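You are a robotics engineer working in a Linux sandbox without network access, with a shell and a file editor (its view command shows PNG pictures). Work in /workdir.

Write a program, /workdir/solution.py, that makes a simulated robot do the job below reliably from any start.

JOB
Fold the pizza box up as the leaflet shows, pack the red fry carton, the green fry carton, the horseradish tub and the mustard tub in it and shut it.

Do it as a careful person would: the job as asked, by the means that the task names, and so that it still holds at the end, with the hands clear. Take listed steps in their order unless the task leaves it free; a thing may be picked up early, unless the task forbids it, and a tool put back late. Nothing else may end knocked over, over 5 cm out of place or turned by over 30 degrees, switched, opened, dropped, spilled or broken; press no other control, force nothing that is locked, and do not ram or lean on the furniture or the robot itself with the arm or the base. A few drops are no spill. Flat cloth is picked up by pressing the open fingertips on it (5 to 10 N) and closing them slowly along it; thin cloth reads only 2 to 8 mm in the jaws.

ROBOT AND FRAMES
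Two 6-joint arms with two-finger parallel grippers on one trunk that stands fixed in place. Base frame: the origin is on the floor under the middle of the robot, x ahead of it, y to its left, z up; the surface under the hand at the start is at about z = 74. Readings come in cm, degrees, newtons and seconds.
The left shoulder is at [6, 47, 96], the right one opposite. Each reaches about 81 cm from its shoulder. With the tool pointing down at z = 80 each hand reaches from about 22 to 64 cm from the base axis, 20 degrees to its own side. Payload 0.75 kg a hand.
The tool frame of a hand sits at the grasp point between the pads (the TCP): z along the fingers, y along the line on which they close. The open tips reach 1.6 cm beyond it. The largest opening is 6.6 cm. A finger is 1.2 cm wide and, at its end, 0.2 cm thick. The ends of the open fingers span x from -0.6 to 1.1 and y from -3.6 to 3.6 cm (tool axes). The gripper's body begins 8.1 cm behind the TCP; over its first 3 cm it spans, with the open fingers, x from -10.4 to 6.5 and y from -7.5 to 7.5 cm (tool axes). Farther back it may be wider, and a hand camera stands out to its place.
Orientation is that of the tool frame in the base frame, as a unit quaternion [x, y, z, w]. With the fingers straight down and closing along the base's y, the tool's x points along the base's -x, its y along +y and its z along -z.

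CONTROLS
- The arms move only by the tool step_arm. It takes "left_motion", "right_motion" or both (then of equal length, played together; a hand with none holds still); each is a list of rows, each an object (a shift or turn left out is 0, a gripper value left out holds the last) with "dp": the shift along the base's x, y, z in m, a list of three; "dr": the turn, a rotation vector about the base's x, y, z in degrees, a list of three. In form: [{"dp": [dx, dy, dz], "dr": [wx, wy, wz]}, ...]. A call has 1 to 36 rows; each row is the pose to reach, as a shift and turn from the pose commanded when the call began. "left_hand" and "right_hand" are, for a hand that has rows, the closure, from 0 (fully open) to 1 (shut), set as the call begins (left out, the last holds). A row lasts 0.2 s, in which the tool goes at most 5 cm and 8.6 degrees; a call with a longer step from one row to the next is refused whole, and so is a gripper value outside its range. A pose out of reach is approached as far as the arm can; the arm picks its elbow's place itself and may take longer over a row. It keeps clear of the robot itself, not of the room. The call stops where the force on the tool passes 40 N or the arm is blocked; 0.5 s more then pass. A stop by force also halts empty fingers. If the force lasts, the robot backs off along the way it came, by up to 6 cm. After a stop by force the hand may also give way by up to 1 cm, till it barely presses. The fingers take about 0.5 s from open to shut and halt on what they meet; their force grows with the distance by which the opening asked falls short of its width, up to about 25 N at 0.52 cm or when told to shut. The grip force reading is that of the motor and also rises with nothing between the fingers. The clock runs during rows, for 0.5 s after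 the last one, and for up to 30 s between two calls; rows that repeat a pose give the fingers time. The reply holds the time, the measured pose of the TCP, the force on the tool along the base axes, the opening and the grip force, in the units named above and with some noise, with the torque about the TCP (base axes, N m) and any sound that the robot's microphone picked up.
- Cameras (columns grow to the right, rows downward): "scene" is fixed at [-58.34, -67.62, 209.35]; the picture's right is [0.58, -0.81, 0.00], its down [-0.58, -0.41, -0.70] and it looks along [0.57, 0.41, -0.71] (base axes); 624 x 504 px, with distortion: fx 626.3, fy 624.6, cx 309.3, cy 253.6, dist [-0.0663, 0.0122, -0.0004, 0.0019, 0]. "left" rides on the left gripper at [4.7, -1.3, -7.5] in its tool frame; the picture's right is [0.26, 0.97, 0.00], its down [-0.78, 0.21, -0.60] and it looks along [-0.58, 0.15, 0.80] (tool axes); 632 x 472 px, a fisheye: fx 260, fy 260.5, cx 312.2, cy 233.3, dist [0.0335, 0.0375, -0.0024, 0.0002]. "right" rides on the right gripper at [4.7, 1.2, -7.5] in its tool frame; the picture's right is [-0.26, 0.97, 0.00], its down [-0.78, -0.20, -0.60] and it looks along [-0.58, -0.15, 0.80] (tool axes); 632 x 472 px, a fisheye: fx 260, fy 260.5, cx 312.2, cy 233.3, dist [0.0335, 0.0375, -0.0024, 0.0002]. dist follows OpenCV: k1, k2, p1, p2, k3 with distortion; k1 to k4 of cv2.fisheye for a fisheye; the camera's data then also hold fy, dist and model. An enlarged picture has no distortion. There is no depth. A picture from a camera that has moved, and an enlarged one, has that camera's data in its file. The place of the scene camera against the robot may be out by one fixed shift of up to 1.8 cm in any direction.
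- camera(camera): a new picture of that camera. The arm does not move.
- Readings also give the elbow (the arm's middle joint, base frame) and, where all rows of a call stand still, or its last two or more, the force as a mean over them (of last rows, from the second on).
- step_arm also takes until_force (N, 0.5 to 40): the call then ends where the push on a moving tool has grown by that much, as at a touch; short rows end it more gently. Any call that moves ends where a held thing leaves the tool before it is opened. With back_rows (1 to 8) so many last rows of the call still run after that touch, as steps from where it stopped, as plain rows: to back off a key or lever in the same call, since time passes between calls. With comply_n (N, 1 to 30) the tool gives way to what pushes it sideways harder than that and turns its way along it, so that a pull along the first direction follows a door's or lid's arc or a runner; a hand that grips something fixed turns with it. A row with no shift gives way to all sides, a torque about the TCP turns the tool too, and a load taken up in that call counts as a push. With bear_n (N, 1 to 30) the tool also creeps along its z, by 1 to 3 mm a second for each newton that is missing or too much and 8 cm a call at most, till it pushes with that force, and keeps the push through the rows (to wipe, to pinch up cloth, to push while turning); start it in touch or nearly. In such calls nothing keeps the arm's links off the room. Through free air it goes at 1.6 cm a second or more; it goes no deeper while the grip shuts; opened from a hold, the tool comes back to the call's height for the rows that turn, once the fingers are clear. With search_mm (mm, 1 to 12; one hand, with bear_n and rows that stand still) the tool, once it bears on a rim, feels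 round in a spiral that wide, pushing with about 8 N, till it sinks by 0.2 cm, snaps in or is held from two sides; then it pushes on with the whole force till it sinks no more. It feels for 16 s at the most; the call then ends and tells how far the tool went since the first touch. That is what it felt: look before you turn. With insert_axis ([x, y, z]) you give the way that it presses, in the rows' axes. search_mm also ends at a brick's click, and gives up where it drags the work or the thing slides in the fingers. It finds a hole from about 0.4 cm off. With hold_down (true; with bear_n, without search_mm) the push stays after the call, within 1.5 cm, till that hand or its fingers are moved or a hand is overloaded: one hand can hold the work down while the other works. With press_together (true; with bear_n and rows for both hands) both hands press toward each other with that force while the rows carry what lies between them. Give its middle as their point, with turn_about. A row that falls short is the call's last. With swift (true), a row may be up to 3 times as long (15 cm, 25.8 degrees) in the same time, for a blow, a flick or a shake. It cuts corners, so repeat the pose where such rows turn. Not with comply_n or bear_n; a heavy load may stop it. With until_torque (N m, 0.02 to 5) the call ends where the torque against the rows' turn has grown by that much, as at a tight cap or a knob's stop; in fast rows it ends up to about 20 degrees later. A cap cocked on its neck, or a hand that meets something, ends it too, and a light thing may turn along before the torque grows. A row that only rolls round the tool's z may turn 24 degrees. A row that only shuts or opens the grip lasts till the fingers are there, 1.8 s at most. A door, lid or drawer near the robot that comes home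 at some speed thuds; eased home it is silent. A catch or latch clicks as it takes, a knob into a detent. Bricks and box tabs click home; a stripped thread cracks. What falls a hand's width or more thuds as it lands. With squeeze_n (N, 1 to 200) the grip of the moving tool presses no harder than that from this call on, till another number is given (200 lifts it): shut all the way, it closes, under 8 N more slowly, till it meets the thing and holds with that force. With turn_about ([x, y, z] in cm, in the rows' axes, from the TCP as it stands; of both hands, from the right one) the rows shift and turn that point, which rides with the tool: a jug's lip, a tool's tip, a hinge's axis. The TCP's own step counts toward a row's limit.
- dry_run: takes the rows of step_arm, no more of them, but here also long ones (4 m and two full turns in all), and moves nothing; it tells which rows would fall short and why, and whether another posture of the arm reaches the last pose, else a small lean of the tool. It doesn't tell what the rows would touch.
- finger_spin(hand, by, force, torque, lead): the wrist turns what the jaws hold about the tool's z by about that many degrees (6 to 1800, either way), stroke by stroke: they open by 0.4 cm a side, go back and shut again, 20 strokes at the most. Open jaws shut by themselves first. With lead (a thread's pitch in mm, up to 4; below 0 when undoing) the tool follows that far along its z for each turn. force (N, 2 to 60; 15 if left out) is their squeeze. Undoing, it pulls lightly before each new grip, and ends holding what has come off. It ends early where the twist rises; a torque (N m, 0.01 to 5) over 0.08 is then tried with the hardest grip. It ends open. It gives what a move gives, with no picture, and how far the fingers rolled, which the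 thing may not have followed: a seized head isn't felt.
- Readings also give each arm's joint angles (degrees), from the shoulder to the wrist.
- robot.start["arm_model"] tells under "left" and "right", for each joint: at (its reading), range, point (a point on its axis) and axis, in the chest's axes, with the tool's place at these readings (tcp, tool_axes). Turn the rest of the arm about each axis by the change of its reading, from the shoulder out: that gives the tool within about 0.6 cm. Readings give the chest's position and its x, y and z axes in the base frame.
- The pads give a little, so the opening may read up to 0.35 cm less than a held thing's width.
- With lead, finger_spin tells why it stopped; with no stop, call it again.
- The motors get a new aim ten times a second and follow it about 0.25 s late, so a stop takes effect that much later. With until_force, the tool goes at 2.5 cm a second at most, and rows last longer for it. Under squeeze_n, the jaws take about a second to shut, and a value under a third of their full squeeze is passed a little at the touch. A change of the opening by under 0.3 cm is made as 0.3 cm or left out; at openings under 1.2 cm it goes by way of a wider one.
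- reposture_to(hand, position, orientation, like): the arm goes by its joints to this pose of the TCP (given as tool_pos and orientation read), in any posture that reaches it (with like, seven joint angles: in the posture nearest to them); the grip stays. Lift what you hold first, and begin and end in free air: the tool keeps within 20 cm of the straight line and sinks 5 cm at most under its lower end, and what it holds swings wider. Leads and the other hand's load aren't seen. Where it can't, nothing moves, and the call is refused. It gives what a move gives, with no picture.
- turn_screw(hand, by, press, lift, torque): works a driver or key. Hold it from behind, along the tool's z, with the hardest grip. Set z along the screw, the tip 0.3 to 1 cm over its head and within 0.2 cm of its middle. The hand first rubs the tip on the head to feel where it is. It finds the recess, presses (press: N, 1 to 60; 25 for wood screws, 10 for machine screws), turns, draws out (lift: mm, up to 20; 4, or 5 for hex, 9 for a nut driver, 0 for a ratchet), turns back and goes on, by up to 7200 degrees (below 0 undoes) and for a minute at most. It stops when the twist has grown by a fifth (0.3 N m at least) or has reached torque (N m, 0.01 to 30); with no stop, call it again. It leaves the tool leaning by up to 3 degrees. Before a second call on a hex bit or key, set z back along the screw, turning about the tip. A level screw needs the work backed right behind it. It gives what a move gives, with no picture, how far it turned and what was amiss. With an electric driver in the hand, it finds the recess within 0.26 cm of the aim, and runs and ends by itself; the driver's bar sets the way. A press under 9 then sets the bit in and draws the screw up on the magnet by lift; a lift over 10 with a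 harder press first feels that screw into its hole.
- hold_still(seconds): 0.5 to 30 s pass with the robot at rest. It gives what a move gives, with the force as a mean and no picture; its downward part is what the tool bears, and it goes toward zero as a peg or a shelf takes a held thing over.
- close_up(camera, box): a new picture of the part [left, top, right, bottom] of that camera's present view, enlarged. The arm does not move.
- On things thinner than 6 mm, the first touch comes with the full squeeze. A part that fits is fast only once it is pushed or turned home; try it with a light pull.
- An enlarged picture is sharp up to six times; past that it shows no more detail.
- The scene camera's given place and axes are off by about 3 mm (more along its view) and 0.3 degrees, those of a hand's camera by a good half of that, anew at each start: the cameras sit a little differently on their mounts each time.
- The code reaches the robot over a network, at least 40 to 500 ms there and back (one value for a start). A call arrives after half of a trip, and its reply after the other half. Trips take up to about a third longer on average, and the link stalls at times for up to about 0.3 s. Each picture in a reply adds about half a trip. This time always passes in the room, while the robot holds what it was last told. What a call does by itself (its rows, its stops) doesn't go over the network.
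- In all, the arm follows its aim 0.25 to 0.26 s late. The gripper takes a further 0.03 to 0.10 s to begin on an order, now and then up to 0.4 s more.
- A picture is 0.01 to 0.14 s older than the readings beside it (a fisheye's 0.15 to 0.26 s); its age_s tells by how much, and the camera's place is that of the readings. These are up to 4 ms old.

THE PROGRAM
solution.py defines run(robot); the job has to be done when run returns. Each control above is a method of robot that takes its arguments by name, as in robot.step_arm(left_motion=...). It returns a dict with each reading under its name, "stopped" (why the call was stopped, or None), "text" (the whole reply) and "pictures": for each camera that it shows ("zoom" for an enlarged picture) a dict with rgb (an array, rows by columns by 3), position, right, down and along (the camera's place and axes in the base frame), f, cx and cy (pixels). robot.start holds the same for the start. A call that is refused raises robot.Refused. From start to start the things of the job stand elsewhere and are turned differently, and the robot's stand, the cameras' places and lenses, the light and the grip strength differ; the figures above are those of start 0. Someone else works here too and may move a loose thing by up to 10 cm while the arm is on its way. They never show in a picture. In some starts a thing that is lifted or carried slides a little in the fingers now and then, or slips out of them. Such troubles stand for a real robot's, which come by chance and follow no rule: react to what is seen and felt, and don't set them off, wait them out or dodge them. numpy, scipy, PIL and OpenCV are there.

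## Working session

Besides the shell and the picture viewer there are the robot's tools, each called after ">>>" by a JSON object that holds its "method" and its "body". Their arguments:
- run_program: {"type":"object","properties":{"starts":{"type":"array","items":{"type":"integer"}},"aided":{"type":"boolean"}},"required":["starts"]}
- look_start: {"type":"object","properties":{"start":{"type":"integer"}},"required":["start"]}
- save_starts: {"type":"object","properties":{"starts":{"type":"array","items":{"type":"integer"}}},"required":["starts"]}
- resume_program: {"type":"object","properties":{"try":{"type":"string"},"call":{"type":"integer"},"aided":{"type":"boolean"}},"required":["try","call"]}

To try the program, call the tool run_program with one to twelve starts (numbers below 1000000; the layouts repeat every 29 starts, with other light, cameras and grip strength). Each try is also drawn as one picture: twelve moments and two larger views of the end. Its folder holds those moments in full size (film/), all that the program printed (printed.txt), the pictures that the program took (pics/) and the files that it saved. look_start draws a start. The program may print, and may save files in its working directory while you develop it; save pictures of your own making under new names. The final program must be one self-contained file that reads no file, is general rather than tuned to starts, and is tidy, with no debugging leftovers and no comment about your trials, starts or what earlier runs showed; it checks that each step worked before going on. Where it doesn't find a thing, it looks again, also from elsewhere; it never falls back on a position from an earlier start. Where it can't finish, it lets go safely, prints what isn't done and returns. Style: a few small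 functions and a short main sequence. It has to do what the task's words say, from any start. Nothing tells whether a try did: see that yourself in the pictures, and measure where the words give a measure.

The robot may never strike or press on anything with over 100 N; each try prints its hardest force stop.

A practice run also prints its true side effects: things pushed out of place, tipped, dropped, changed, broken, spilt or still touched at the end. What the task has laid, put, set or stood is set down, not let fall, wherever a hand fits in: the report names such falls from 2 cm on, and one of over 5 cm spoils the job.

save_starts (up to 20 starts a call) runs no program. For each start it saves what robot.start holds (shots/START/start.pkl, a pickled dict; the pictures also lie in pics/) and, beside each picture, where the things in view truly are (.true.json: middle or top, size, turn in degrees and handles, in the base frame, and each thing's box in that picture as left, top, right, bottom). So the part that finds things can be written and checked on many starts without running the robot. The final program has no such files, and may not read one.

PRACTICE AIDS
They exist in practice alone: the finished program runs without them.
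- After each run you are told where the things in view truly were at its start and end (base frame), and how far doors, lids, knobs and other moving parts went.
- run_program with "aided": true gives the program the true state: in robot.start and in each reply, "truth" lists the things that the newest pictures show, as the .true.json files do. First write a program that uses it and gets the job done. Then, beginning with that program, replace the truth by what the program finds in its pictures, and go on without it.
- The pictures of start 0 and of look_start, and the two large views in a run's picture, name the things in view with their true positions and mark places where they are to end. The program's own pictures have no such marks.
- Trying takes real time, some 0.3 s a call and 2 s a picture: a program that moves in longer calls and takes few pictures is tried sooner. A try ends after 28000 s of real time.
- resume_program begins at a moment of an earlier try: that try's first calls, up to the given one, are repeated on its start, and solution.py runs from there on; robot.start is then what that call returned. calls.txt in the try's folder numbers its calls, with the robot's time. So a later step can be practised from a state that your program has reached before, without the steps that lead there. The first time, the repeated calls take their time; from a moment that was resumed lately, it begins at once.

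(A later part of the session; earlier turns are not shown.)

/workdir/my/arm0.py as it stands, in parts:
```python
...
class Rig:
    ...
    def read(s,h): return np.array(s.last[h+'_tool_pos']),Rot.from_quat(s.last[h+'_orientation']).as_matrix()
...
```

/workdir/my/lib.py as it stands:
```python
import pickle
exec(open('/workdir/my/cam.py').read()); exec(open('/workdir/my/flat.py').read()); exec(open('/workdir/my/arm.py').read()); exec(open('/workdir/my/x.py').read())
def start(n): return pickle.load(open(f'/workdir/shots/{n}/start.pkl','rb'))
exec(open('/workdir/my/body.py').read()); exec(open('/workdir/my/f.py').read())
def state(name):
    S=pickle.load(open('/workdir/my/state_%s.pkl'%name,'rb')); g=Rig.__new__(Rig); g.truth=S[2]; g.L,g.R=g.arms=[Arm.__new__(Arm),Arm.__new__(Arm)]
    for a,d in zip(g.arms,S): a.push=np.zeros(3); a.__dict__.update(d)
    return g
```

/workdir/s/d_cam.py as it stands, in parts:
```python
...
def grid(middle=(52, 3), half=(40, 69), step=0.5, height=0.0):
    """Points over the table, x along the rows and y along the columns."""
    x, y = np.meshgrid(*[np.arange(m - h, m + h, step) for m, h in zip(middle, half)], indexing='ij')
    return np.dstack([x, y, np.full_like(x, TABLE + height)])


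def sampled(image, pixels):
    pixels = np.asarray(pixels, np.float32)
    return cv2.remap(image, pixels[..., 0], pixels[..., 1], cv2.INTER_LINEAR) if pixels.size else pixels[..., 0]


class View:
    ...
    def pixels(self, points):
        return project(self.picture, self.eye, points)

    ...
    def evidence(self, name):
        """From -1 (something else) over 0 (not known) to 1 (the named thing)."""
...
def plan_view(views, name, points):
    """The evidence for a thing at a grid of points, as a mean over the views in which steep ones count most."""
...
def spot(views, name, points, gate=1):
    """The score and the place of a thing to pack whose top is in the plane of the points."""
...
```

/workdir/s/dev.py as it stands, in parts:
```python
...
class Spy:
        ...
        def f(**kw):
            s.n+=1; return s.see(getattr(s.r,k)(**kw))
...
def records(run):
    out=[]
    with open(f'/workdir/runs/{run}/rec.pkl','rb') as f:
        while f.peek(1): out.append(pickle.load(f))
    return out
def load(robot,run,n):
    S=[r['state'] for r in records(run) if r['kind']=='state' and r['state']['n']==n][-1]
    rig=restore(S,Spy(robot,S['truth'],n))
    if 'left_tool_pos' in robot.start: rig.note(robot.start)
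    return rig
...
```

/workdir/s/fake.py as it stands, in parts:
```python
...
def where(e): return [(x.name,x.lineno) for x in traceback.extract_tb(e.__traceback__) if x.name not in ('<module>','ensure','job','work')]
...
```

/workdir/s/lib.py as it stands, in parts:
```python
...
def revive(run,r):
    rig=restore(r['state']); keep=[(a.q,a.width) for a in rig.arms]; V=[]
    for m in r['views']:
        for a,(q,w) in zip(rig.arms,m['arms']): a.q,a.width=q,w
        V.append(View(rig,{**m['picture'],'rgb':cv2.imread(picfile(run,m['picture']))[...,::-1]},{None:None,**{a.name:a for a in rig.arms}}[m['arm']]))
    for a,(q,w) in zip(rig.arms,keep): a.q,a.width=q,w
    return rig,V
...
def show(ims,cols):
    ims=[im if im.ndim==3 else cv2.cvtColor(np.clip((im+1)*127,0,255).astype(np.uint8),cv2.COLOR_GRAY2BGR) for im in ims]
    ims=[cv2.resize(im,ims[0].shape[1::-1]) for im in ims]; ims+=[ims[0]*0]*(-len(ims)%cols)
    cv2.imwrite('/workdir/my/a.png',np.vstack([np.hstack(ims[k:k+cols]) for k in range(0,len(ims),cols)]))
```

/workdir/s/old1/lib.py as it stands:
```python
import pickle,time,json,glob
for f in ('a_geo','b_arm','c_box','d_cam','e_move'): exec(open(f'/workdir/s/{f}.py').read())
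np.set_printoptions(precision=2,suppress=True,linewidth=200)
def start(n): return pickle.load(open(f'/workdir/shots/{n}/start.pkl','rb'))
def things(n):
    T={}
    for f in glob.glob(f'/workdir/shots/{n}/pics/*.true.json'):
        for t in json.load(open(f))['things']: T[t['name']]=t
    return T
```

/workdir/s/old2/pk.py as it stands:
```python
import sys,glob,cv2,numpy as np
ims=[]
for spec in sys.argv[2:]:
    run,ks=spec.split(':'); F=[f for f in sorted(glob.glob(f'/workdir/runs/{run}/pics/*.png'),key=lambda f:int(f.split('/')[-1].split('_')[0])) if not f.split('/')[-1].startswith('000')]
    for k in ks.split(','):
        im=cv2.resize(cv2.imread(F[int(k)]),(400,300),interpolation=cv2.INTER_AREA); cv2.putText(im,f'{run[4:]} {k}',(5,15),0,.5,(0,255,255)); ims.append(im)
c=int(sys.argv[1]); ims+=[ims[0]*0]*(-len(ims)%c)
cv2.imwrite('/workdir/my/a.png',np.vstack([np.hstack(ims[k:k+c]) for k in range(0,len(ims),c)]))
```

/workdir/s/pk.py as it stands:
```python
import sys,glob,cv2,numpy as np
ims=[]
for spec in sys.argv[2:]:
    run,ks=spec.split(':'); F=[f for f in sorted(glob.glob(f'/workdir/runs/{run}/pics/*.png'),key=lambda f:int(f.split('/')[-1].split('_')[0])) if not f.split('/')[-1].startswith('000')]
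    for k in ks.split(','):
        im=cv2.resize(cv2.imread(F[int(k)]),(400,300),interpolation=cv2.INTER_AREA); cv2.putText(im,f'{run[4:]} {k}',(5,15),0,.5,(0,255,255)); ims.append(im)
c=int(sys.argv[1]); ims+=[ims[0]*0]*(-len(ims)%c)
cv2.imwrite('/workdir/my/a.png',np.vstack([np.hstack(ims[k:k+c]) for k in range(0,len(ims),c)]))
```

```bash
cd /workdir/s; cat ../runs/077*/res.txt | cut -c1-170
```

```text
hold (270, 35, -1)
  seen off 599 [ 0.46 -0.12 -0.56] 0.92
shut (-1, 0)
  seen off 607 [ 0.46 -0.17 -0.52] 0.94
[614 1181s] peek 4 [-3. -3.  2.] | 35.6 4.4 74.1 -174.0  front=90 top=81 inner=98 back=71 lid=4 flap=64 S+=90 W+=98 FE+=90 BE+=92 S-=90 W-=99 FE-=90 BE-=91
[614 1181s] lid 8 [-3. -3.  2.] | 35.6 4.4 74.1 -174.0 
[618 1185s] peek 6 [-5. -4.  4.] | 35.6 4.4 74.1 -174.0  back=74
[618 1185s] lid 9 [-5. -4.  4.] | 35.6 4.4 74.1 -174.0 
[622 1189s] peek 8 [-6. -4.  3.] | 35.6 4.4 74.1 -174.0  back=88
[622 1189s] lid 10 [-6. -4.  3.] | 35.6 4.4 74.1 -174.0 
[626 1192s] peek 10 [-6. -6.  4.] | 35.6 4.4 74.1 -174.0  back=90 lid=8
[626 1192s] lid 11 [-6. -6.  4.] | 35.6 4.4 74.1 -174.0 
[630 1196s] peek 12 [-7. -6.  5.] | 35.6 4.4 74.1 -174.0  lid=20
[630 1196s] lid 12 [-7. -6.  5.] | 35.6 4.4 74.1 -174.0 
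[634 1199s] peek 14 [ 1. -2. -4.] | 35.6 4.4 74.1 -174.0  lid=30
[634 1199s] lid 13 [ 1. -2. -4.] | 35.6 4.4 74.1 -174.0 
[638 1202s] peek 16 [-0. -3. -3.] | 35.6 4.4 74.1 -174.0  lid=40
[638 1202s] lid 14 [-0. -3. -3.] | 35.6 4.4 74.1 -174.0 
[642 1205s] peek 18 [-0. -3. -2.] | 35.6 4.4 74.1 -174.0  lid=54
[642 1205s] lid 15 [-0. -3. -2.] | 35.6 4.4 74.1 -174.0 
  seen off 647 [ 0.46 -0.12  0.41] 0.86
[647 1211s] let go | 35.6 4.4 74.1 -175.0  lid=68
tuck (1, 0)
[653 1224s] peek 22 [-5.  8.  3.] | 35.6 4.5 74.1 -175.0  back=88 lid=72 flap=113
[657 1228s] peek 24 [-4.  4.  5.] | 35.6 4.4 74.1 -175.0  lid=83 BE+=90
[661 1233s] peek 26 [ 4. -3. -7.] | 35.6 4.3 74.1 -174.0  lid=94 flap=86
[666 1243s] peek 28 [ 4. -2. -6.] | 35.6 4.3 74.1 -174.0  back=90 lid=92 flap=89
  seen off 671 [ 0.41 -0.23 -0.4 ] 0.89
True
[671 1251s] end | 35.6 4.3 74.1 -174.0  back=88 lid=94 flap=86
[678 1266s] peek 32 [ 2.  1. -4.] | 35.6 4.3 74.1 -174.0 
```

```bash
cd /workdir/s; python3 pk.py 4 077_start1:18,22,23,24,26,28,30,32; grep -B3 -A3 STOP ../runs/076_start1/res.txt | cut -c1-150 | head -30
```

```text
panel ('side', 1) (-3, 1, -5)
  seen off 88 [ 0.46 -0.18 -0.18] 0.93
[90 172s] taken 5.76 | 39.4 10.0 74.1 179.0 
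STOP stopped in row 4 (left hand): the held thing left the tool; the commanded pose is now the measured one
hold (75, 35, 1)
[105 194s] pried True | 39.9 9.8 74.1 179.0  S+=19
[112 206s] top [-9.  4. 14.] [ 3.   -0.08 -6.94] | 39.9 9.8 74.1 178.0  S+=148 FE+=-30 BE+=-29
--
lid pry (0, -1, 0)
  seen off 289 [ 0.45 -0.07 -0.62] 0.90
[293 573s] taken 5.76 | 39.4 10.5 74.1 -177.0 
STOP stopped in row 2 (right hand): the force on the tool passed its limit at 52 N (the readings are from after the
  seen off 299 [ 0.49 -0.17 -0.44] 0.93
hold (240, 15, 1)
  seen off 305 [ 0.5  -0.16 -0.42] 0.93
[308 594s] pried False | 39.5 10.7 74.1 -177.0 
  seen off 313 [ 0.41 -0.11 -0.4 ] 0.90
[317 608s] taken 5.6 | 39.6 10.7 74.1 -177.0 
STOP stopped in row 2 (right hand): the force on the tool passed its limit at 53 N (the readings are from after the
  seen off 323 [ 0.42 -0.16 -0.21] 0.93
hold (240, 15, 1)
  seen off 329 [ 0.44 -0.17 -0.24] 0.93
--
  seen off 615 [ 0.53 -0.2   0.12] 0.53 back 90/6 lid 66/134 W+ 99/165 BE+ 96/112 W- 99/165 BE- 91/112
[615 1184s] let go | 36.0 5.0 74.1 -174.0  back=6 lid=134 W+=165 BE+=112 W-=165 BE-=112
tuck (1, 0)
STOP stopped in row 4 (right hand): the force on the tool passed its limit at 40 N (the readings are from after the
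  seen off 629 [ 0.51 -0.16  0.49] 0.51 flap 86/64
[629 1217s] DONE shut lid | 36.1 5.4 74.1 -174.0  back=13 lid=85 W+=98 BE+=99 W-=100 BE-=93
```

View /workdir/my/a.png

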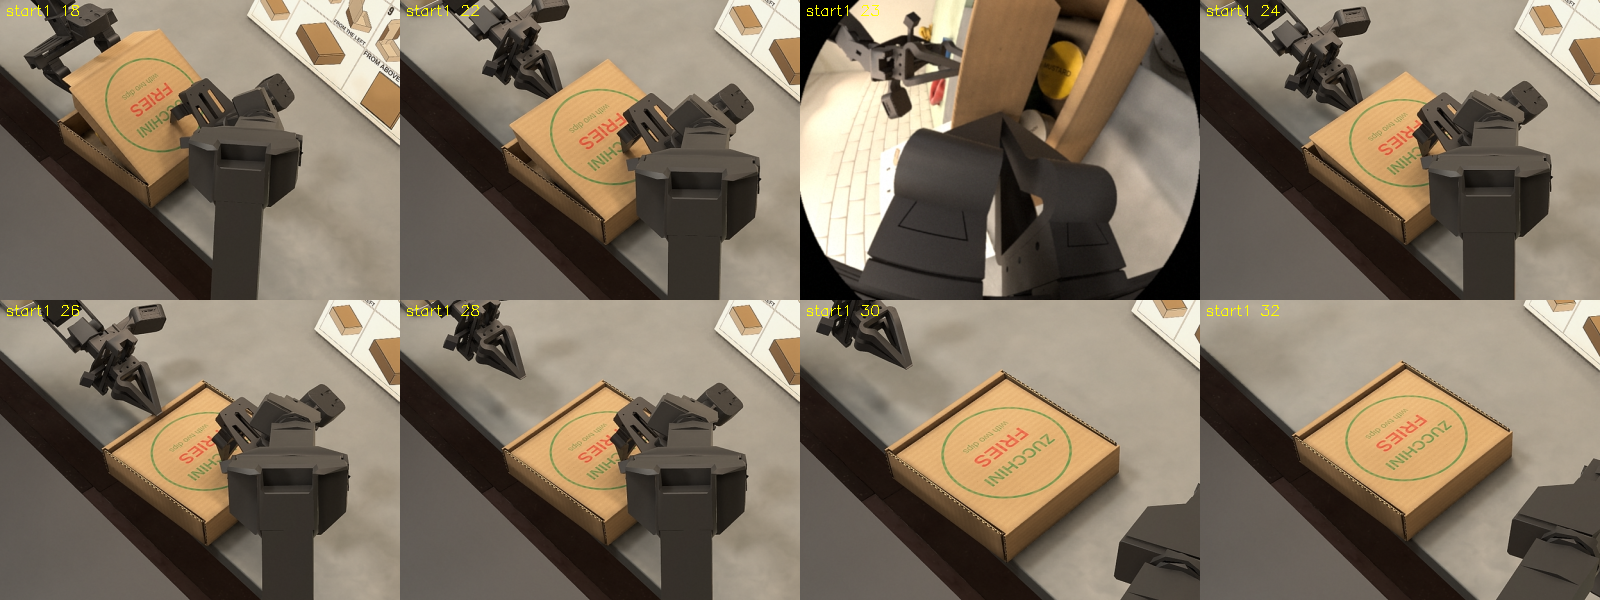

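```bash
cd /workdir/s; for s in 0 1 3 6 8 13 17 19; do echo "== $s"; grep -E "^panel|^sweep|lid pry|taken|pried|STOP" ../runs/076_start$s/res.txt | sed 's/|.*74\.[0-9] [-0-9.]* *//; s/\[\([0-9]*\) [0-9]*s\]/\1/; s/stopped in row//; s/the force on the tool passed its limit at//; s/(the readings.*//; s/the held thing left.*/left/' | tr '\n' ';' | sed 's/;panel/\npanel/g; s/;sweep/\nsweep/g; s/;lid pry/\nlid/g' | cut -c1-420; echo; done
```

```text
== 0
panel ('side', 1) (-3, 1, -5);110 taken 5.59 ;117 pried True S+=18
panel ('side', -1) (7, 1, 5);146 taken 5.94 ;151 pried False ;158 taken 6.26 ;164 pried False S-=7;172 taken 5.84 ;179 pried True S-=21
sweep (1, 0);243 taken 5.61 ;250 pried True inner=12
lid (0, -1, 0);317 taken 5.86 ;322 pried False ;329 taken 5.46 ;STOP  2 (right hand):  42 N ;343 pried False flap=3;352 taken 5.46 ;359 pried True flap=24;STOP  4 (right hand):  40 N ;

== 1
panel ('side', 1) (-3, 1, -5);90 taken 5.76 ;STOP  4 (left hand): left;105 pried True S+=19
panel ('side', -1) (7, 1, 5);136 taken 5.88 ;142 pried False S-=7;149 taken 5.8 ;156 pried True S-=22
sweep (1, 0);220 taken 5.68 ;227 pried True inner=12
lid (0, -1, 0);293 taken 5.76 ;STOP  2 (right hand):  52 N ;308 pried False ;317 taken 5.6 ;STOP  2 (right hand):  53 N ;332 pried False ;341 taken 5.48 flap=2;348 pried True flap=23;STOP  4 (right hand):  40 N ;

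== 3
panel ('side', 1) (-5, 1, 0);97 taken 5.56 ;102 pried False ;110 taken 5.64 S+=2;117 pried True S+=20
panel ('side', -1) (7, 1, 5);147 taken 5.96 ;153 pried False S-=10;161 taken 5.66 ;168 pried True S-=24
sweep (1, 0);226 taken 5.72 ;233 pried True inner=14
lid (0, -1, 0);309 taken 5.54 ;314 pried False flap=2;321 taken 5.4 ;328 pried True flap=23;STOP  3 (right hand):  40 N ;

== 6
panel ('side', 1) (-5, 1, 0);94 taken 5.68 ;101 pried True S+=19
panel ('side', -1) (7, 1, 5);130 taken 5.98 ;136 pried False S-=6;144 taken 5.89 ;151 pried True S-=21
sweep (1, 0);212 taken 5.93 ;219 pried True inner=14
lid (0, -1, 0);280 taken 5.67 ;STOP  3 (right hand): left;295 pried True flap=21;

== 8
panel ('side', -1) (3, -1, 5);94 taken 5.65 ;STOP  2 (right hand):  43 N ;108 pried False ;117 taken 5.87 S-=2;124 pried True S-=20
panel ('side', 1) (-7, -1, -5);152 taken 6.01 ;158 pried False ;166 taken 6.08 ;172 pried False S+=9;180 taken 5.42 ;187 pried True S+=22
sweep (-1, 0);305 taken 5.89 ;312 pried True inner=13
lid (0, 1, 0);377 taken 5.64 ;STOP  2 (right hand):  40 N ;393 pried True flap=22;STOP  4 (left hand):  40 N ;

== 13
panel ('side', 1) (-3, 1, 0);93 taken 5.75 ;100 pried True S+=20
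panel ('side', -1) (7, 1, 5);131 taken 5.83 ;137 pried False S-=6;145 taken 5.65 ;152 pried True S-=21
sweep (1, 0);215 taken 5.78 ;222 pried True inner=13;STOP  4 (left hand):  44 N ;STOP  9 (left hand):  46 N ;STOP  4 (left hand):  51 N ;STOP  6 (left hand):  40 N ;STOP  4 (left hand):  47 N ;STOP  6 (left hand):  48 N ;STOP  6 (left hand):  46 N ;STOP  7 (left hand):  45 N ;STOP  8 (left hand):  40 N ;STOP  16 (left hand):  40 N ;STOP  4 (left hand):  52 N ;STOP  8 (left hand):  44 N ;

== 17
panel ('side', 1) (-3, 1, -5);56 taken 5.81 ;63 pried True S+=20
panel ('side', -1) (7, 1, 5);92 taken 5.72 ;98 pried False S-=8;105 taken 5.94 ;112 pried True S-=24
sweep (1, 0);196 taken 6.14 ;203 pried True inner=15 S-=91 FE-=87
lid (0, -1, 0);272 taken 5.79 ;279 pried True flap=24;STOP  5 (right hand):  40 N ;

== 19
panel ('side', 1) (-3, 1, 0);107 taken 5.74 ;114 pried True S+=19
panel ('side', -1) (7, 1, 5);142 taken 6.03 ;148 pried False S-=14;156 taken 5.65 ;163 pried True S-=26
sweep (1, 0);246 taken 6.0 ;253 pried True inner=13
lid (0, -1, 0);331 taken 5.8 ;338 pried True flap=24;STOP  4 (left hand):  50 N ;STOP  3 (left hand):  54 N ;STOP  3 (left hand):  50 N ;STOP  3 (left hand):  50 N ;STOP  3 (left hand):  49 N ;
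```

```bash
cd /workdir/s; cat > fd.py <<'E'
exec(open('lib.py').read())
def cases(pattern='07[4-9]*'):
    for d in sorted(glob.glob('/workdir/runs/'+pattern)):
        run=d.split('/')[-1]
        if not os.path.exists(d+'/rec.pkl') or run[:3]=='077': continue
        for k,r in enumerate(records(run)):
            if r['kind']=='find' and r['name'] in r['truth']: yield run,k,r
E
cat > t.py <<'E'
exec(open('fd.py').read())
ims=[];seen=set()
for run,k,r in cases('076*'):
    if r['name']!='horseradish tub' or len(r['views'])>2: continue
    rig,V=revive(run,r); t=r['truth'][r['name']]['centre']
    sc,pl=spot(V,r['name'],grid(*r['area'],height=2.7))
    key=(run,round(t[0]/3),round(t[1]/3))
    if sc<0.56 and key not in seen:
        seen.add(key); print(run,k,len(V),round(sc,2),t)
        v=V[0]; P=grid(t[:2],(10,10),0.1,t[2]+1.35-74)
        ims+=[cv2.resize(v.picture['rgb'][...,::-1],(200,200)),sampled(v.picture['rgb'][...,::-1].copy(),v.pixels(P)),sampled(v.evidence(r['name']),v.pixels(P))]
show(ims[:36],9)
E
python3 t.py
```

```text
076_start1 99 1 0.51 [42.1, 42.7, 75.3]
076_start1 101 1 0.55 [38.8, 9.3, 75.6]
076_start17 88 1 0.48 [56.7, 33.4, 75.3]
076_start17 90 1 0.4 [39.0, 8.1, 75.6]
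076_start19 10 1 0.49 [40.2, 39.2, 75.3]
076_start19 95 1 0.32 [37.8, 31.6, 75.3]
076_start19 100 1 0.5 [43.6, 7.5, 75.6]
076_start3 96 1 0.39 [69.6, 35.2, 75.3]
076_start8 112 1 0.35 [33.1, 39.0, 75.3]
076_start8 143 1 0.39 [31.8, -7.2, 75.6]
```

View /workdir/my/a.png

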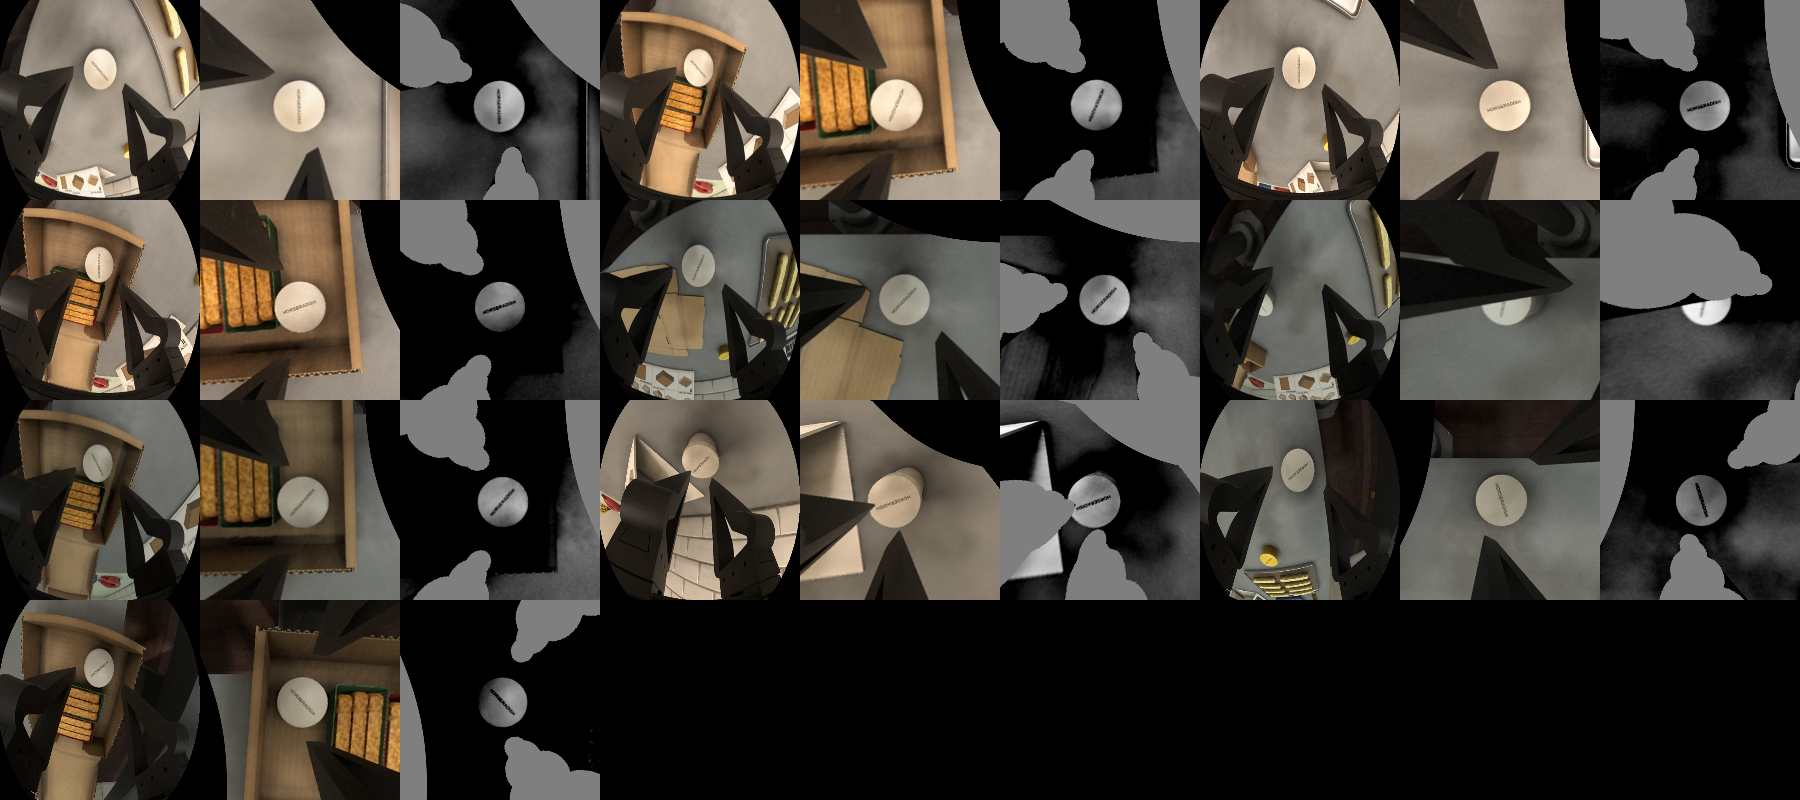

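```bash
cd /workdir/s; grep -A1 "find horse\|^room" ../runs/076_start19/res.txt | cut -c1-140 | head -50; sed -n '/pack horse/,/pack must/p' ../runs/076_start3/res.txt | cut -c1-140 | head -40
```

```text
find horseradish tub 0.71 [40.  39.5  0. ]
   true [40.2, 39.2, 75.3]  in box [ 14.52 -19.45   0.  ] off [-0.2  0.3  0. ] 
--
room red fry carton [ 48.5 -31.5] [ 50.5 -37.5]
find red fry carton 0.91 [ 48.9 -31.5 174. ]
--
room horseradish tub [40.  39.5] [39.  41.5]
find horseradish tub 0.49 [40.2 39.7  0. ]
   true [40.2, 39.2, 75.3]  in box [ 14.52 -19.45   0.  ] off [-0.   0.5  0. ] 
--
find horseradish tub 0.67 [38.8 41.5  0. ]
   true [38.9, 41.2, 75.3]  in box [ 16.32 -21.01   0.  ] off [-0.1  0.3  0. ] 
--
room green fry carton [ 64.5 -31. ] [ 58.5 -34. ]
slide right (array([0. , 0. , 2.4]), 240, 20, -1)
--
find horseradish tub 0.32 [38.4 31.5  0. ]
   true [37.8, 31.6, 75.3]  in box [  1.6  -28.93   0.  ] off None 
find horseradish tub 0.29 [55.2 54.7  0. ]
   true [37.8, 31.6, 75.3]  in box [  1.6  -28.93   0.  ] off None 
find horseradish tub 0.71 [38. 32.  0.]
   true [37.8, 31.6, 75.3]  in box [  1.6  -28.93   0.  ] off [0.2 0.4 0. ] 
find horseradish tub 0.49 [37.8 32.   0. ]
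   true [37.8, 31.6, 75.3]  in box [  1.6  -28.93   0.  ] off [-0.   0.4  0. ] 
--
find horseradish tub 0.5 [43.69  7.64  0.  ]
   true [43.6, 7.5, 75.6]  in box [-3.78 -4.73  0.3 ] off [0.09 0.14 0.  ] 
--
room mustard tub [65.5 42.5] [59.5 42.5]
slide left (array([0. , 0. , 2.7]), 165, 20, -1)
-- 526 pack horseradish tub
room horseradish tub [69.5 35. ] [58.5 35. ]
slide left (array([0. , 0. , 2.7]), 135, 30, -1)
find horseradish tub 0.39 [69.5 34.6  0. ]
   true [69.6, 35.2, 75.3]  in box [-35.23 -30.3    0.  ] off None 
find horseradish tub 0.35 [76.7 35.4  0. ]
   true [69.6, 35.2, 75.3]  in box [-35.23 -30.3    0.  ] off None 
find horseradish tub 0.47 [61.5 25.5  0. ]
   true [69.6, 35.2, 75.3]  in box [-35.23 -30.3    0.  ] off [-8.1 -9.7  0. ] 
find horseradish tub 0.49 [68.9 35.3  0. ]
   true [69.6, 35.2, 75.3]  in box [-35.23 -30.3    0.  ] off [-0.7  0.1  0. ] 
find horseradish tub 0.45 [69.7 34.7  0. ]
   true [69.6, 35.2, 75.3]  in box [-35.23 -30.3    0.  ] off [ 0.1 -0.5  0. ] 
find horseradish tub 0.45 [69.5 34.7  0. ]
   true [69.6, 35.2, 75.3]  in box [-35.23 -30.3    0.  ] off [-0.1 -0.5  0. ] 
find horseradish tub 0.61 [58.3 35.2  0. ]
   true [58.4, 35.6, 75.3]  in box [-24.07 -31.28   0.  ] off [-0.1 -0.4  0. ] 
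find horseradish tub 0.71 [58.3 35.2  0. ]
   true [58.4, 35.6, 75.3]  in box [-24.07 -31.28   0.  ] off [-0.1 -0.4  0. ] 
transfer horseradish tub (90, 180, 0, -1) [44.01 14.68 84.05]
[562 1144s] gripped 4.6 | 36.0 3.1 74.1 -177.0 
[563 1150s] over 4.58 | 36.0 3.1 74.1 -177.0 
slipped horseradish tub 0.27 [-0.   0.3  0. ] -0.29969722880618804
find horseradish tub 0.65 [38.83  8.2   0.  ]
   true [39.0, 8.6, 75.6]  in box [-3.28 -5.34  0.3 ] off [-0.17 -0.4   0.  ] 
[575 1166s] set down True | 36.0 3.1 74.1 -177.0 
[575 1166s] DONE pack horseradish tub | 36.0 3.1 74.1 -177.0 
-- 575 pack mustard tub
```

```bash
cd /workdir/s; cat > t.py <<'E'
exec(open('fd.py').read())
out=[]
for run,k,r in cases():
    if 'tub' not in r['name']: continue
    try: rig,V=revive(run,r)
    except Exception as e: print(run,k,e); continue
    t=r['truth'][r['name']]['centre']; P=grid(*r['area'],height=2.7)
    for v in V:
        v.known['raw']=np.clip(v.light-v.warmth/2,-1,1)*v.seen
    out.append((run,k,r['name'],len(V),r['area'],t,P[...,:2].astype(np.float32),plan_view(V,r['name'],P).astype(np.float32),plan_view(V,'raw',P).astype(np.float32),r['fresh']))
pickle.dump(out,open('/tmp/tubs.pkl','wb')); print(len(out))
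E
time python3 t.py
```

```text
128
real	0m51.633s
user	0m45.140s
sys	0m4.505s
```

```bash
cd /workdir/s; cat > t2.py <<'E'
exec(open('lib.py').read())
D=pickle.load(open('/tmp/tubs.pkl','rb'))
def disc(image,step,sat,blur=0.2,w=0.3):
    offsets=np.mgrid[-3.5:3.51:step,-3.5:3.51:step]; n=int(3.5/step); offsets=np.mgrid[-n:n+1,-n:n+1]*step
    r=np.hypot(*offsets)+1e-6; ring=np.exp(-((r-2.55)/w)**2)
    g=np.array(np.gradient(cv2.GaussianBlur(image,(0,0),blur/step),step))
    g/=np.maximum(np.hypot(*g),sat)
    return sum(cv2.filter2D(a,-1,-ring*o/r) for a,o in zip(g,offsets))/ring.sum()
def old(image,step):
    n=int(4.55/step); r=np.hypot(*np.mgrid[-n:n+1,-n:n+1]*step)
    i=np.clip((2.55-r)/step+.5,0,1); o=np.clip((4.05-r)/step+.5,0,1)-i
    return cv2.filter2D(image,-1,(i/i.sum()-o/o.sum())/2)
def ev(name,f,show=False):
    T,F,E=[],[],[]
    for run,k,nm,nv,area,t,P,e,raw,fresh in D:
        if nm!=name: continue
        step=float(P[1,0,0]-P[0,0,0]); S=f(e,raw,step); d=np.linalg.norm(P-t[:2],axis=2)
        if d.min()>.5: continue
        T.append(S[d<1.5].max()); F.append(S[d>3].max()); E.append(d.flat[np.where(d<3,S,-9).argmax()])
        if show and (T[-1]<.55 or F[-1]>.45): print('   ',run,k,nv,'%.2f %.2f'%(T[-1],F[-1]),P.reshape(-1,2)[np.where(d>3,S,-9).argmax()],t)
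    print(name[:5],'true',np.sort(T)[:6].round(2),'false',np.sort(F)[-6:].round(2),'margin',np.sort(np.subtract(T,F))[:4].round(2),'err',np.percentile(E,[50,90,100]).round(2))
ev('horseradish tub',lambda e,raw,s:old(e,s))
for sat in (.1,.2,.35):
    print(sat); ev('horseradish tub',lambda e,raw,s:disc(raw,s,sat),sat==.2)
ev('horseradish tub',lambda e,raw,s:(disc(raw,s,.2)+old(e,s))/2,True)
ev('horseradish tub',lambda e,raw,s:disc(e,s,.4))
ev('mustard tub',lambda e,raw,s:old(e,s))
ev('mustard tub',lambda e,raw,s:disc(e,s,.5),True)
ev('mustard tub',lambda e,raw,s:(disc(e,s,.5)+old(e,s))/2,True)
E
python3 t2.py
```

```text
horse true [0.26 0.29 0.29 0.29 0.32 0.34] false [0.42 0.42 0.43 0.43 0.46 0.5 ] margin [-0.09 -0.03 -0.    0.01] err [0.3  0.63 0.99]
0.1
horse true [0.34 0.35 0.42 0.7  0.83 0.86] false [0.88 0.89 0.89 0.89 0.91 0.93] margin [-0.22 -0.15 -0.14  0.05] err [0.33 0.67 0.99]
0.2
    074_start0 2 14 0.98 0.73 [72. 26.] [46.6, 41.4, 75.3]
    074_start1 2 14 0.97 0.76 [66. 35.] [42.1, 42.7, 75.3]
    074_start10 2 14 0.96 0.69 [46.5 67.5] [37.9, 39.4, 75.3]
    074_start10 11 1 0.91 0.50 [37.1 46.4] [37.9, 39.4, 75.3]
    074_start10 12 1 0.96 0.46 [31.1 54.8] [37.8, 45.1, 75.3]
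    074_start2 2 14 0.97 0.89 [66. 24.] [57.0, 51.5, 75.3]
    074_start4 2 14 0.97 0.65 [47.5 67.5] [58.0, 36.6, 75.3]
    074_start9 2 14 0.96 0.72 [ 43. -33.] [34.1, 37.7, 75.3]
    074_start9 9 1 0.93 0.47 [31.3 43.3] [34.1, 37.7, 75.3]
    075_start13 2 14 0.96 0.68 [ 69.5 -15.5] [46.9, 40.8, 75.3]
    075_start3 2 14 0.97 0.84 [62.5 25. ] [69.6, 35.2, 75.3]
    075_start6 2 14 0.97 0.70 [68.5 41. ] [29.2, 41.6, 75.3]
    075_start8 2 14 0.97 0.76 [ 67.  -12.5] [33.1, 39.0, 75.3]
    076_start0 2 14 0.96 0.70 [72.5 26.5] [46.6, 41.4, 75.3]
    076_start0 101 1 0.97 0.51 [31.89  9.75] [39.6, 9.1, 75.6]
    076_start1 2 14 0.98 0.75 [66.5 35. ] [42.1, 42.7, 75.3]
    076_start1 99 1 0.93 0.46 [45.5 47.9] [42.1, 42.7, 75.3]
    076_start1 101 1 0.98 0.50 [39.12  3.32] [38.8, 9.3, 75.6]
    076_start13 2 14 0.98 0.68 [ 70. -15.] [46.9, 40.8, 75.3]
    076_start17 2 14 0.99 0.69 [ 69.  -34.5] [56.7, 33.4, 75.3]
    076_start17 90 1 0.98 0.55 [33.87  9.06] [39.0, 8.1, 75.6]
    076_start17 91 2 0.98 0.56 [33.47  7.26] [39.0, 8.1, 75.6]
    076_start19 2 14 0.95 0.67 [57.5 70. ] [40.2, 39.2, 75.3]
    076_start19 11 1 0.93 0.52 [35.8 36.5] [38.9, 41.2, 75.3]
    076_start19 95 1 0.36 0.38 [42.6 48.5] [37.8, 31.6, 75.3]
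    076_start19 96 2 0.42 0.47 [23.6 43.5] [37.8, 31.6, 75.3]
    076_start19 97 4 0.97 0.67 [38.  2.] [37.8, 31.6, 75.3]
    076_start19 100 1 0.98 0.48 [34.49  8.24] [43.6, 7.5, 75.6]
    076_start3 2 14 0.97 0.86 [62. 25.] [69.6, 35.2, 75.3]
    076_start3 97 2 0.71 0.61 [76.3 35. ] [69.6, 35.2, 75.3]
    076_start3 98 4 0.83 0.73 [61.5 25.5] [69.6, 35.2, 75.3]
    076_start3 99 1 0.39 0.43 [62.7 25.5] [69.6, 35.2, 75.3]
    076_start3 101 1 0.94 0.46 [65.9 29.9] [69.6, 35.2, 75.3]
    076_start3 105 1 0.98 0.47 [38.83  2.2 ] [39.0, 8.6, 75.6]
    076_start6 2 14 0.96 0.68 [68.5 41.5] [29.2, 41.6, 75.3]
    076_start8 2 14 0.92 0.76 [ 67.  -12.5] [33.1, 39.0, 75.3]
    076_start8 114 4 0.94 0.65 [40.   4.5] [33.1, 39.0, 75.3]
    076_start8 117 4 0.97 0.67 [40.   4.5] [33.1, 39.0, 75.3]
    076_start8 120 4 0.94 0.66 [40.  4.] [33.1, 39.0, 75.3]
    076_start8 123 4 0.93 0.69 [40.   4.5] [33.1, 39.0, 75.3]
    076_start8 127 4 0.94 0.69 [39.5  4. ] [33.1, 39.0, 75.3]
    076_start8 130 4 0.96 0.65 [39.5  4. ] [33.1, 39.0, 75.3]
    076_start8 133 4 0.95 0.66 [39.  4.] [33.1, 39.0, 75.3]
    076_start8 136 4 0.95 0.66 [39.  4.] [33.1, 39.0, 75.3]
    076_start8 139 2 0.87 0.46 [50.7 53. ] [33.1, 39.0, 75.3]
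    076_start8 140 4 0.94 0.70 [39.5  4. ] [33.1, 39.0, 75.3]
    076_start8 143 1 0.98 0.49 [33.59 -1.12] [31.8, -7.2, 75.6]
    076_start8 144 2 0.98 0.63 [40.39 -6.92] [31.8, -7.2, 75.6]
    076_start8 145 4 0.90 0.69 [39.5  4. ] [31.8, -7.2, 75.6]
horse true [0.36 0.39 0.42 0.71 0.81 0.83] false [0.76 0.76 0.76 0.84 0.86 0.89] margin [-0.05 -0.04 -0.02  0.07] err [0.31 0.63 0.99]
0.35
horse true [0.35 0.41 0.42 0.69 0.72 0.79] false [0.64 0.66 0.66 0.76 0.76 0.77] margin [-0.03  0.02  0.04  0.06] err [0.3  0.63 0.99]
    074_start0 2 14 0.80 0.55 [ 65.  -10.5] [46.6, 41.4, 75.3]
    074_start1 2 14 0.78 0.51 [ 64. -23.] [42.1, 42.7, 75.3]
    074_start10 2 14 0.81 0.49 [46.5 67.5] [37.9, 39.4, 75.3]
    074_start2 2 14 0.80 0.64 [66. 24.] [57.0, 51.5, 75.3]
    074_start4 2 14 0.77 0.51 [ 72. -10.] [58.0, 36.6, 75.3]
    074_start9 2 14 0.82 0.52 [68.5 -6. ] [34.1, 37.7, 75.3]
    075_start13 2 14 0.82 0.54 [ 69.5 -15.5] [46.9, 40.8, 75.3]
    075_start3 2 14 0.75 0.61 [62.5 25. ] [69.6, 35.2, 75.3]
    075_start6 2 14 0.84 0.53 [68.  4.] [29.2, 41.6, 75.3]
    075_start8 2 14 0.80 0.56 [ 67.5 -12.5] [33.1, 39.0, 75.3]
    076_start0 2 14 0.79 0.52 [ 65.5 -10.5] [46.6, 41.4, 75.3]
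    076_start1 2 14 0.79 0.50 [67.5  7.5] [42.1, 42.7, 75.3]
    076_start13 2 14 0.84 0.54 [ 70. -15.] [46.9, 40.8, 75.3]
    076_start17 2 14 0.80 0.53 [ 69.  -34.5] [56.7, 33.4, 75.3]
    076_start19 2 14 0.83 0.50 [82. 23.] [40.2, 39.2, 75.3]
    076_start19 95 1 0.32 0.27 [35.  36.5] [37.8, 31.6, 75.3]
    076_start19 96 2 0.34 0.32 [56.  55.5] [37.8, 31.6, 75.3]
    076_start19 97 4 0.84 0.53 [91.5 13. ] [37.8, 31.6, 75.3]
    076_start3 2 14 0.75 0.63 [62. 25.] [69.6, 35.2, 75.3]
    076_start3 97 2 0.50 0.50 [76.3 35. ] [69.6, 35.2, 75.3]
    076_start3 98 4 0.64 0.60 [61.5 25.5] [69.6, 35.2, 75.3]
    076_start3 99 1 0.42 0.36 [62.5 24.1] [69.6, 35.2, 75.3]
    076_start6 2 14 0.85 0.54 [67.5  4. ] [29.2, 41.6, 75.3]
    076_start8 2 14 0.77 0.54 [ 67.  -12.5] [33.1, 39.0, 75.3]
    076_start8 114 4 0.79 0.50 [69.5 24.5] [33.1, 39.0, 75.3]
    076_start8 117 4 0.82 0.50 [69.5 24.5] [33.1, 39.0, 75.3]
    076_start8 120 4 0.78 0.51 [69.5 24.5] [33.1, 39.0, 75.3]
    076_start8 123 4 0.79 0.50 [69.5 24.5] [33.1, 39.0, 75.3]
    076_start8 127 4 0.79 0.50 [69.5 24.5] [33.1, 39.0, 75.3]
    076_start8 130 4 0.80 0.50 [69.5 24.5] [33.1, 39.0, 75.3]
    076_start8 133 4 0.80 0.50 [69.5 24.5] [33.1, 39.0, 75.3]
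    076_start8 136 4 0.80 0.50 [69.5 24.5] [33.1, 39.0, 75.3]
    076_start8 140 4 0.79 0.51 [69.5 24.5] [33.1, 39.0, 75.3]
    076_start8 145 4 0.78 0.52 [69.5 24.5] [31.8, -7.2, 75.6]
horse true [0.32 0.34 0.42 0.5  0.57 0.59] false [0.55 0.56 0.6  0.61 0.63 0.64] margin [0.   0.01 0.04 0.04] err [0.31 0.63 0.99]
horse true [0.35 0.44 0.47 0.72 0.76 0.81] false [0.75 0.81 0.84 0.84 0.85 0.88] margin [-0.08 -0.04  0.05  0.08] err [0.3  0.61 1.39]
musta true [0.52 0.57 0.59 0.6  0.67 0.68] false [0.41 0.41 0.41 0.41 0.43 0.45] margin [0.17 0.22 0.29 0.32] err [0.44 0.7  0.81]
    074_start0 3 14 0.97 0.72 [ 31.  -30.5] [33.9, 41.5, 75.3]
    074_start1 3 14 0.89 0.72 [ 40.5 -30. ] [65.9, 35.0, 75.3]
    074_start1 5 1 0.87 0.45 [68.5 40.8] [65.9, 35.0, 75.3]
    074_start1 6 1 0.91 0.45 [69.1 38.8] [62.0, 39.1, 75.3]
    074_start10 3 14 0.96 0.66 [ 49.5 -32.5] [61.9, 28.0, 75.3]
    074_start10 7 1 0.84 0.46 [66.3 32.8] [61.9, 28.0, 75.3]
    074_start2 3 14 0.97 0.71 [ 31. -21.] [25.1, 50.8, 75.3]
    074_start4 3 14 0.96 0.66 [ 38.5 -36.5] [39.2, 39.4, 75.3]
    074_start4 8 1 0.98 0.46 [38.6 52.2] [43.2, 43.5, 75.3]
    074_start9 3 14 0.94 0.76 [ 48.  -33.5] [56.4, 41.0, 75.3]
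    075_start13 3 14 0.94 0.76 [ 45. -29.] [64.1, 49.0, 75.3]
    075_start3 3 14 0.92 0.67 [ 32.  -30.5] [57.7, 44.4, 75.3]
    075_start6 3 14 0.93 0.68 [ 33.5 -22. ] [39.8, 50.5, 75.3]
    075_start8 3 14 0.93 0.70 [ 68.  -22.5] [45.7, 54.1, 75.3]
    076_start0 3 14 0.96 0.72 [ 31.5 -30.5] [33.9, 41.5, 75.3]
    076_start1 3 14 0.91 0.70 [ 36.5 -28.5] [65.9, 35.0, 75.3]
    076_start1 104 1 0.93 0.46 [64.  32.5] [58.5, 36.5, 75.3]
    076_start1 105 1 0.98 0.48 [69.  38.1] [58.5, 36.5, 75.3]
    076_start13 3 14 0.94 0.70 [ 46.  -28.5] [64.1, 49.0, 75.3]
    076_start17 3 14 0.92 0.68 [ 40.  -41.5] [71.0, 19.5, 75.3]
    076_start17 95 1 0.91 0.46 [71.55 22.56] [64.0, 21.3, 75.3]
    076_start17 96 1 0.92 0.48 [62.55 25.16] [55.1, 24.9, 75.3]
    076_start19 3 14 0.95 0.78 [ 65.5 -32. ] [65.9, 42.2, 75.3]
    076_start19 104 1 0.97 0.46 [68.9 43.1] [59.7, 41.4, 75.3]
    076_start3 3 14 0.91 0.73 [ 32.  -30.5] [57.7, 44.4, 75.3]
    076_start3 107 1 0.98 0.47 [67.1 45.8] [57.7, 44.4, 75.3]
    076_start6 3 14 0.92 0.69 [ 33.5 -22. ] [39.8, 50.5, 75.3]
    076_start8 3 14 0.93 0.66 [ 70. -22.] [45.7, 54.1, 75.3]
    076_start8 147 1 0.96 0.49 [43.5 63.7] [45.7, 54.1, 75.3]
musta true [0.63 0.65 0.66 0.82 0.84 0.85] false [0.72 0.72 0.73 0.76 0.76 0.78] margin [0.17 0.17 0.18 0.18] err [0.45 0.73 1.03]
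    074_start0 3 14 0.88 0.52 [ 31.  -30.5] [33.9, 41.5, 75.3]
    074_start1 3 14 0.71 0.55 [ 40.5 -30. ] [65.9, 35.0, 75.3]
    074_start10 3 14 0.83 0.49 [ 44. -35.] [61.9, 28.0, 75.3]
    074_start2 3 14 0.87 0.53 [ 30.5 -22. ] [25.1, 50.8, 75.3]
    074_start4 3 14 0.86 0.48 [ 38.5 -36.5] [39.2, 39.4, 75.3]
    074_start9 3 14 0.86 0.57 [ 48.  -33.5] [56.4, 41.0, 75.3]
    075_start13 3 14 0.86 0.58 [ 45. -29.] [64.1, 49.0, 75.3]
    075_start3 3 14 0.80 0.50 [ 32.  -30.5] [57.7, 44.4, 75.3]
    075_start6 3 14 0.86 0.50 [ 33.5 -22. ] [39.8, 50.5, 75.3]
    075_start8 3 14 0.83 0.53 [ 70. -22.] [45.7, 54.1, 75.3]
    076_start0 3 14 0.87 0.53 [ 31.5 -30.5] [33.9, 41.5, 75.3]
    076_start1 3 14 0.72 0.52 [ 36.5 -28.5] [65.9, 35.0, 75.3]
    076_start13 3 14 0.85 0.55 [ 46.  -28.5] [64.1, 49.0, 75.3]
    076_start17 3 14 0.80 0.49 [ 40.  -41.5] [71.0, 19.5, 75.3]
    076_start19 3 14 0.87 0.56 [ 65.5 -32. ] [65.9, 42.2, 75.3]
    076_start3 3 14 0.80 0.53 [ 32.  -30.5] [57.7, 44.4, 75.3]
    076_start6 3 14 0.85 0.51 [ 33.5 -22. ] [39.8, 50.5, 75.3]
    076_start8 3 14 0.85 0.52 [ 70. -22.] [45.7, 54.1, 75.3]
musta true [0.59 0.61 0.66 0.71 0.72 0.79] false [0.53 0.55 0.55 0.56 0.57 0.58] margin [0.16 0.2  0.26 0.28] err [0.45 0.73 1.03]
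```

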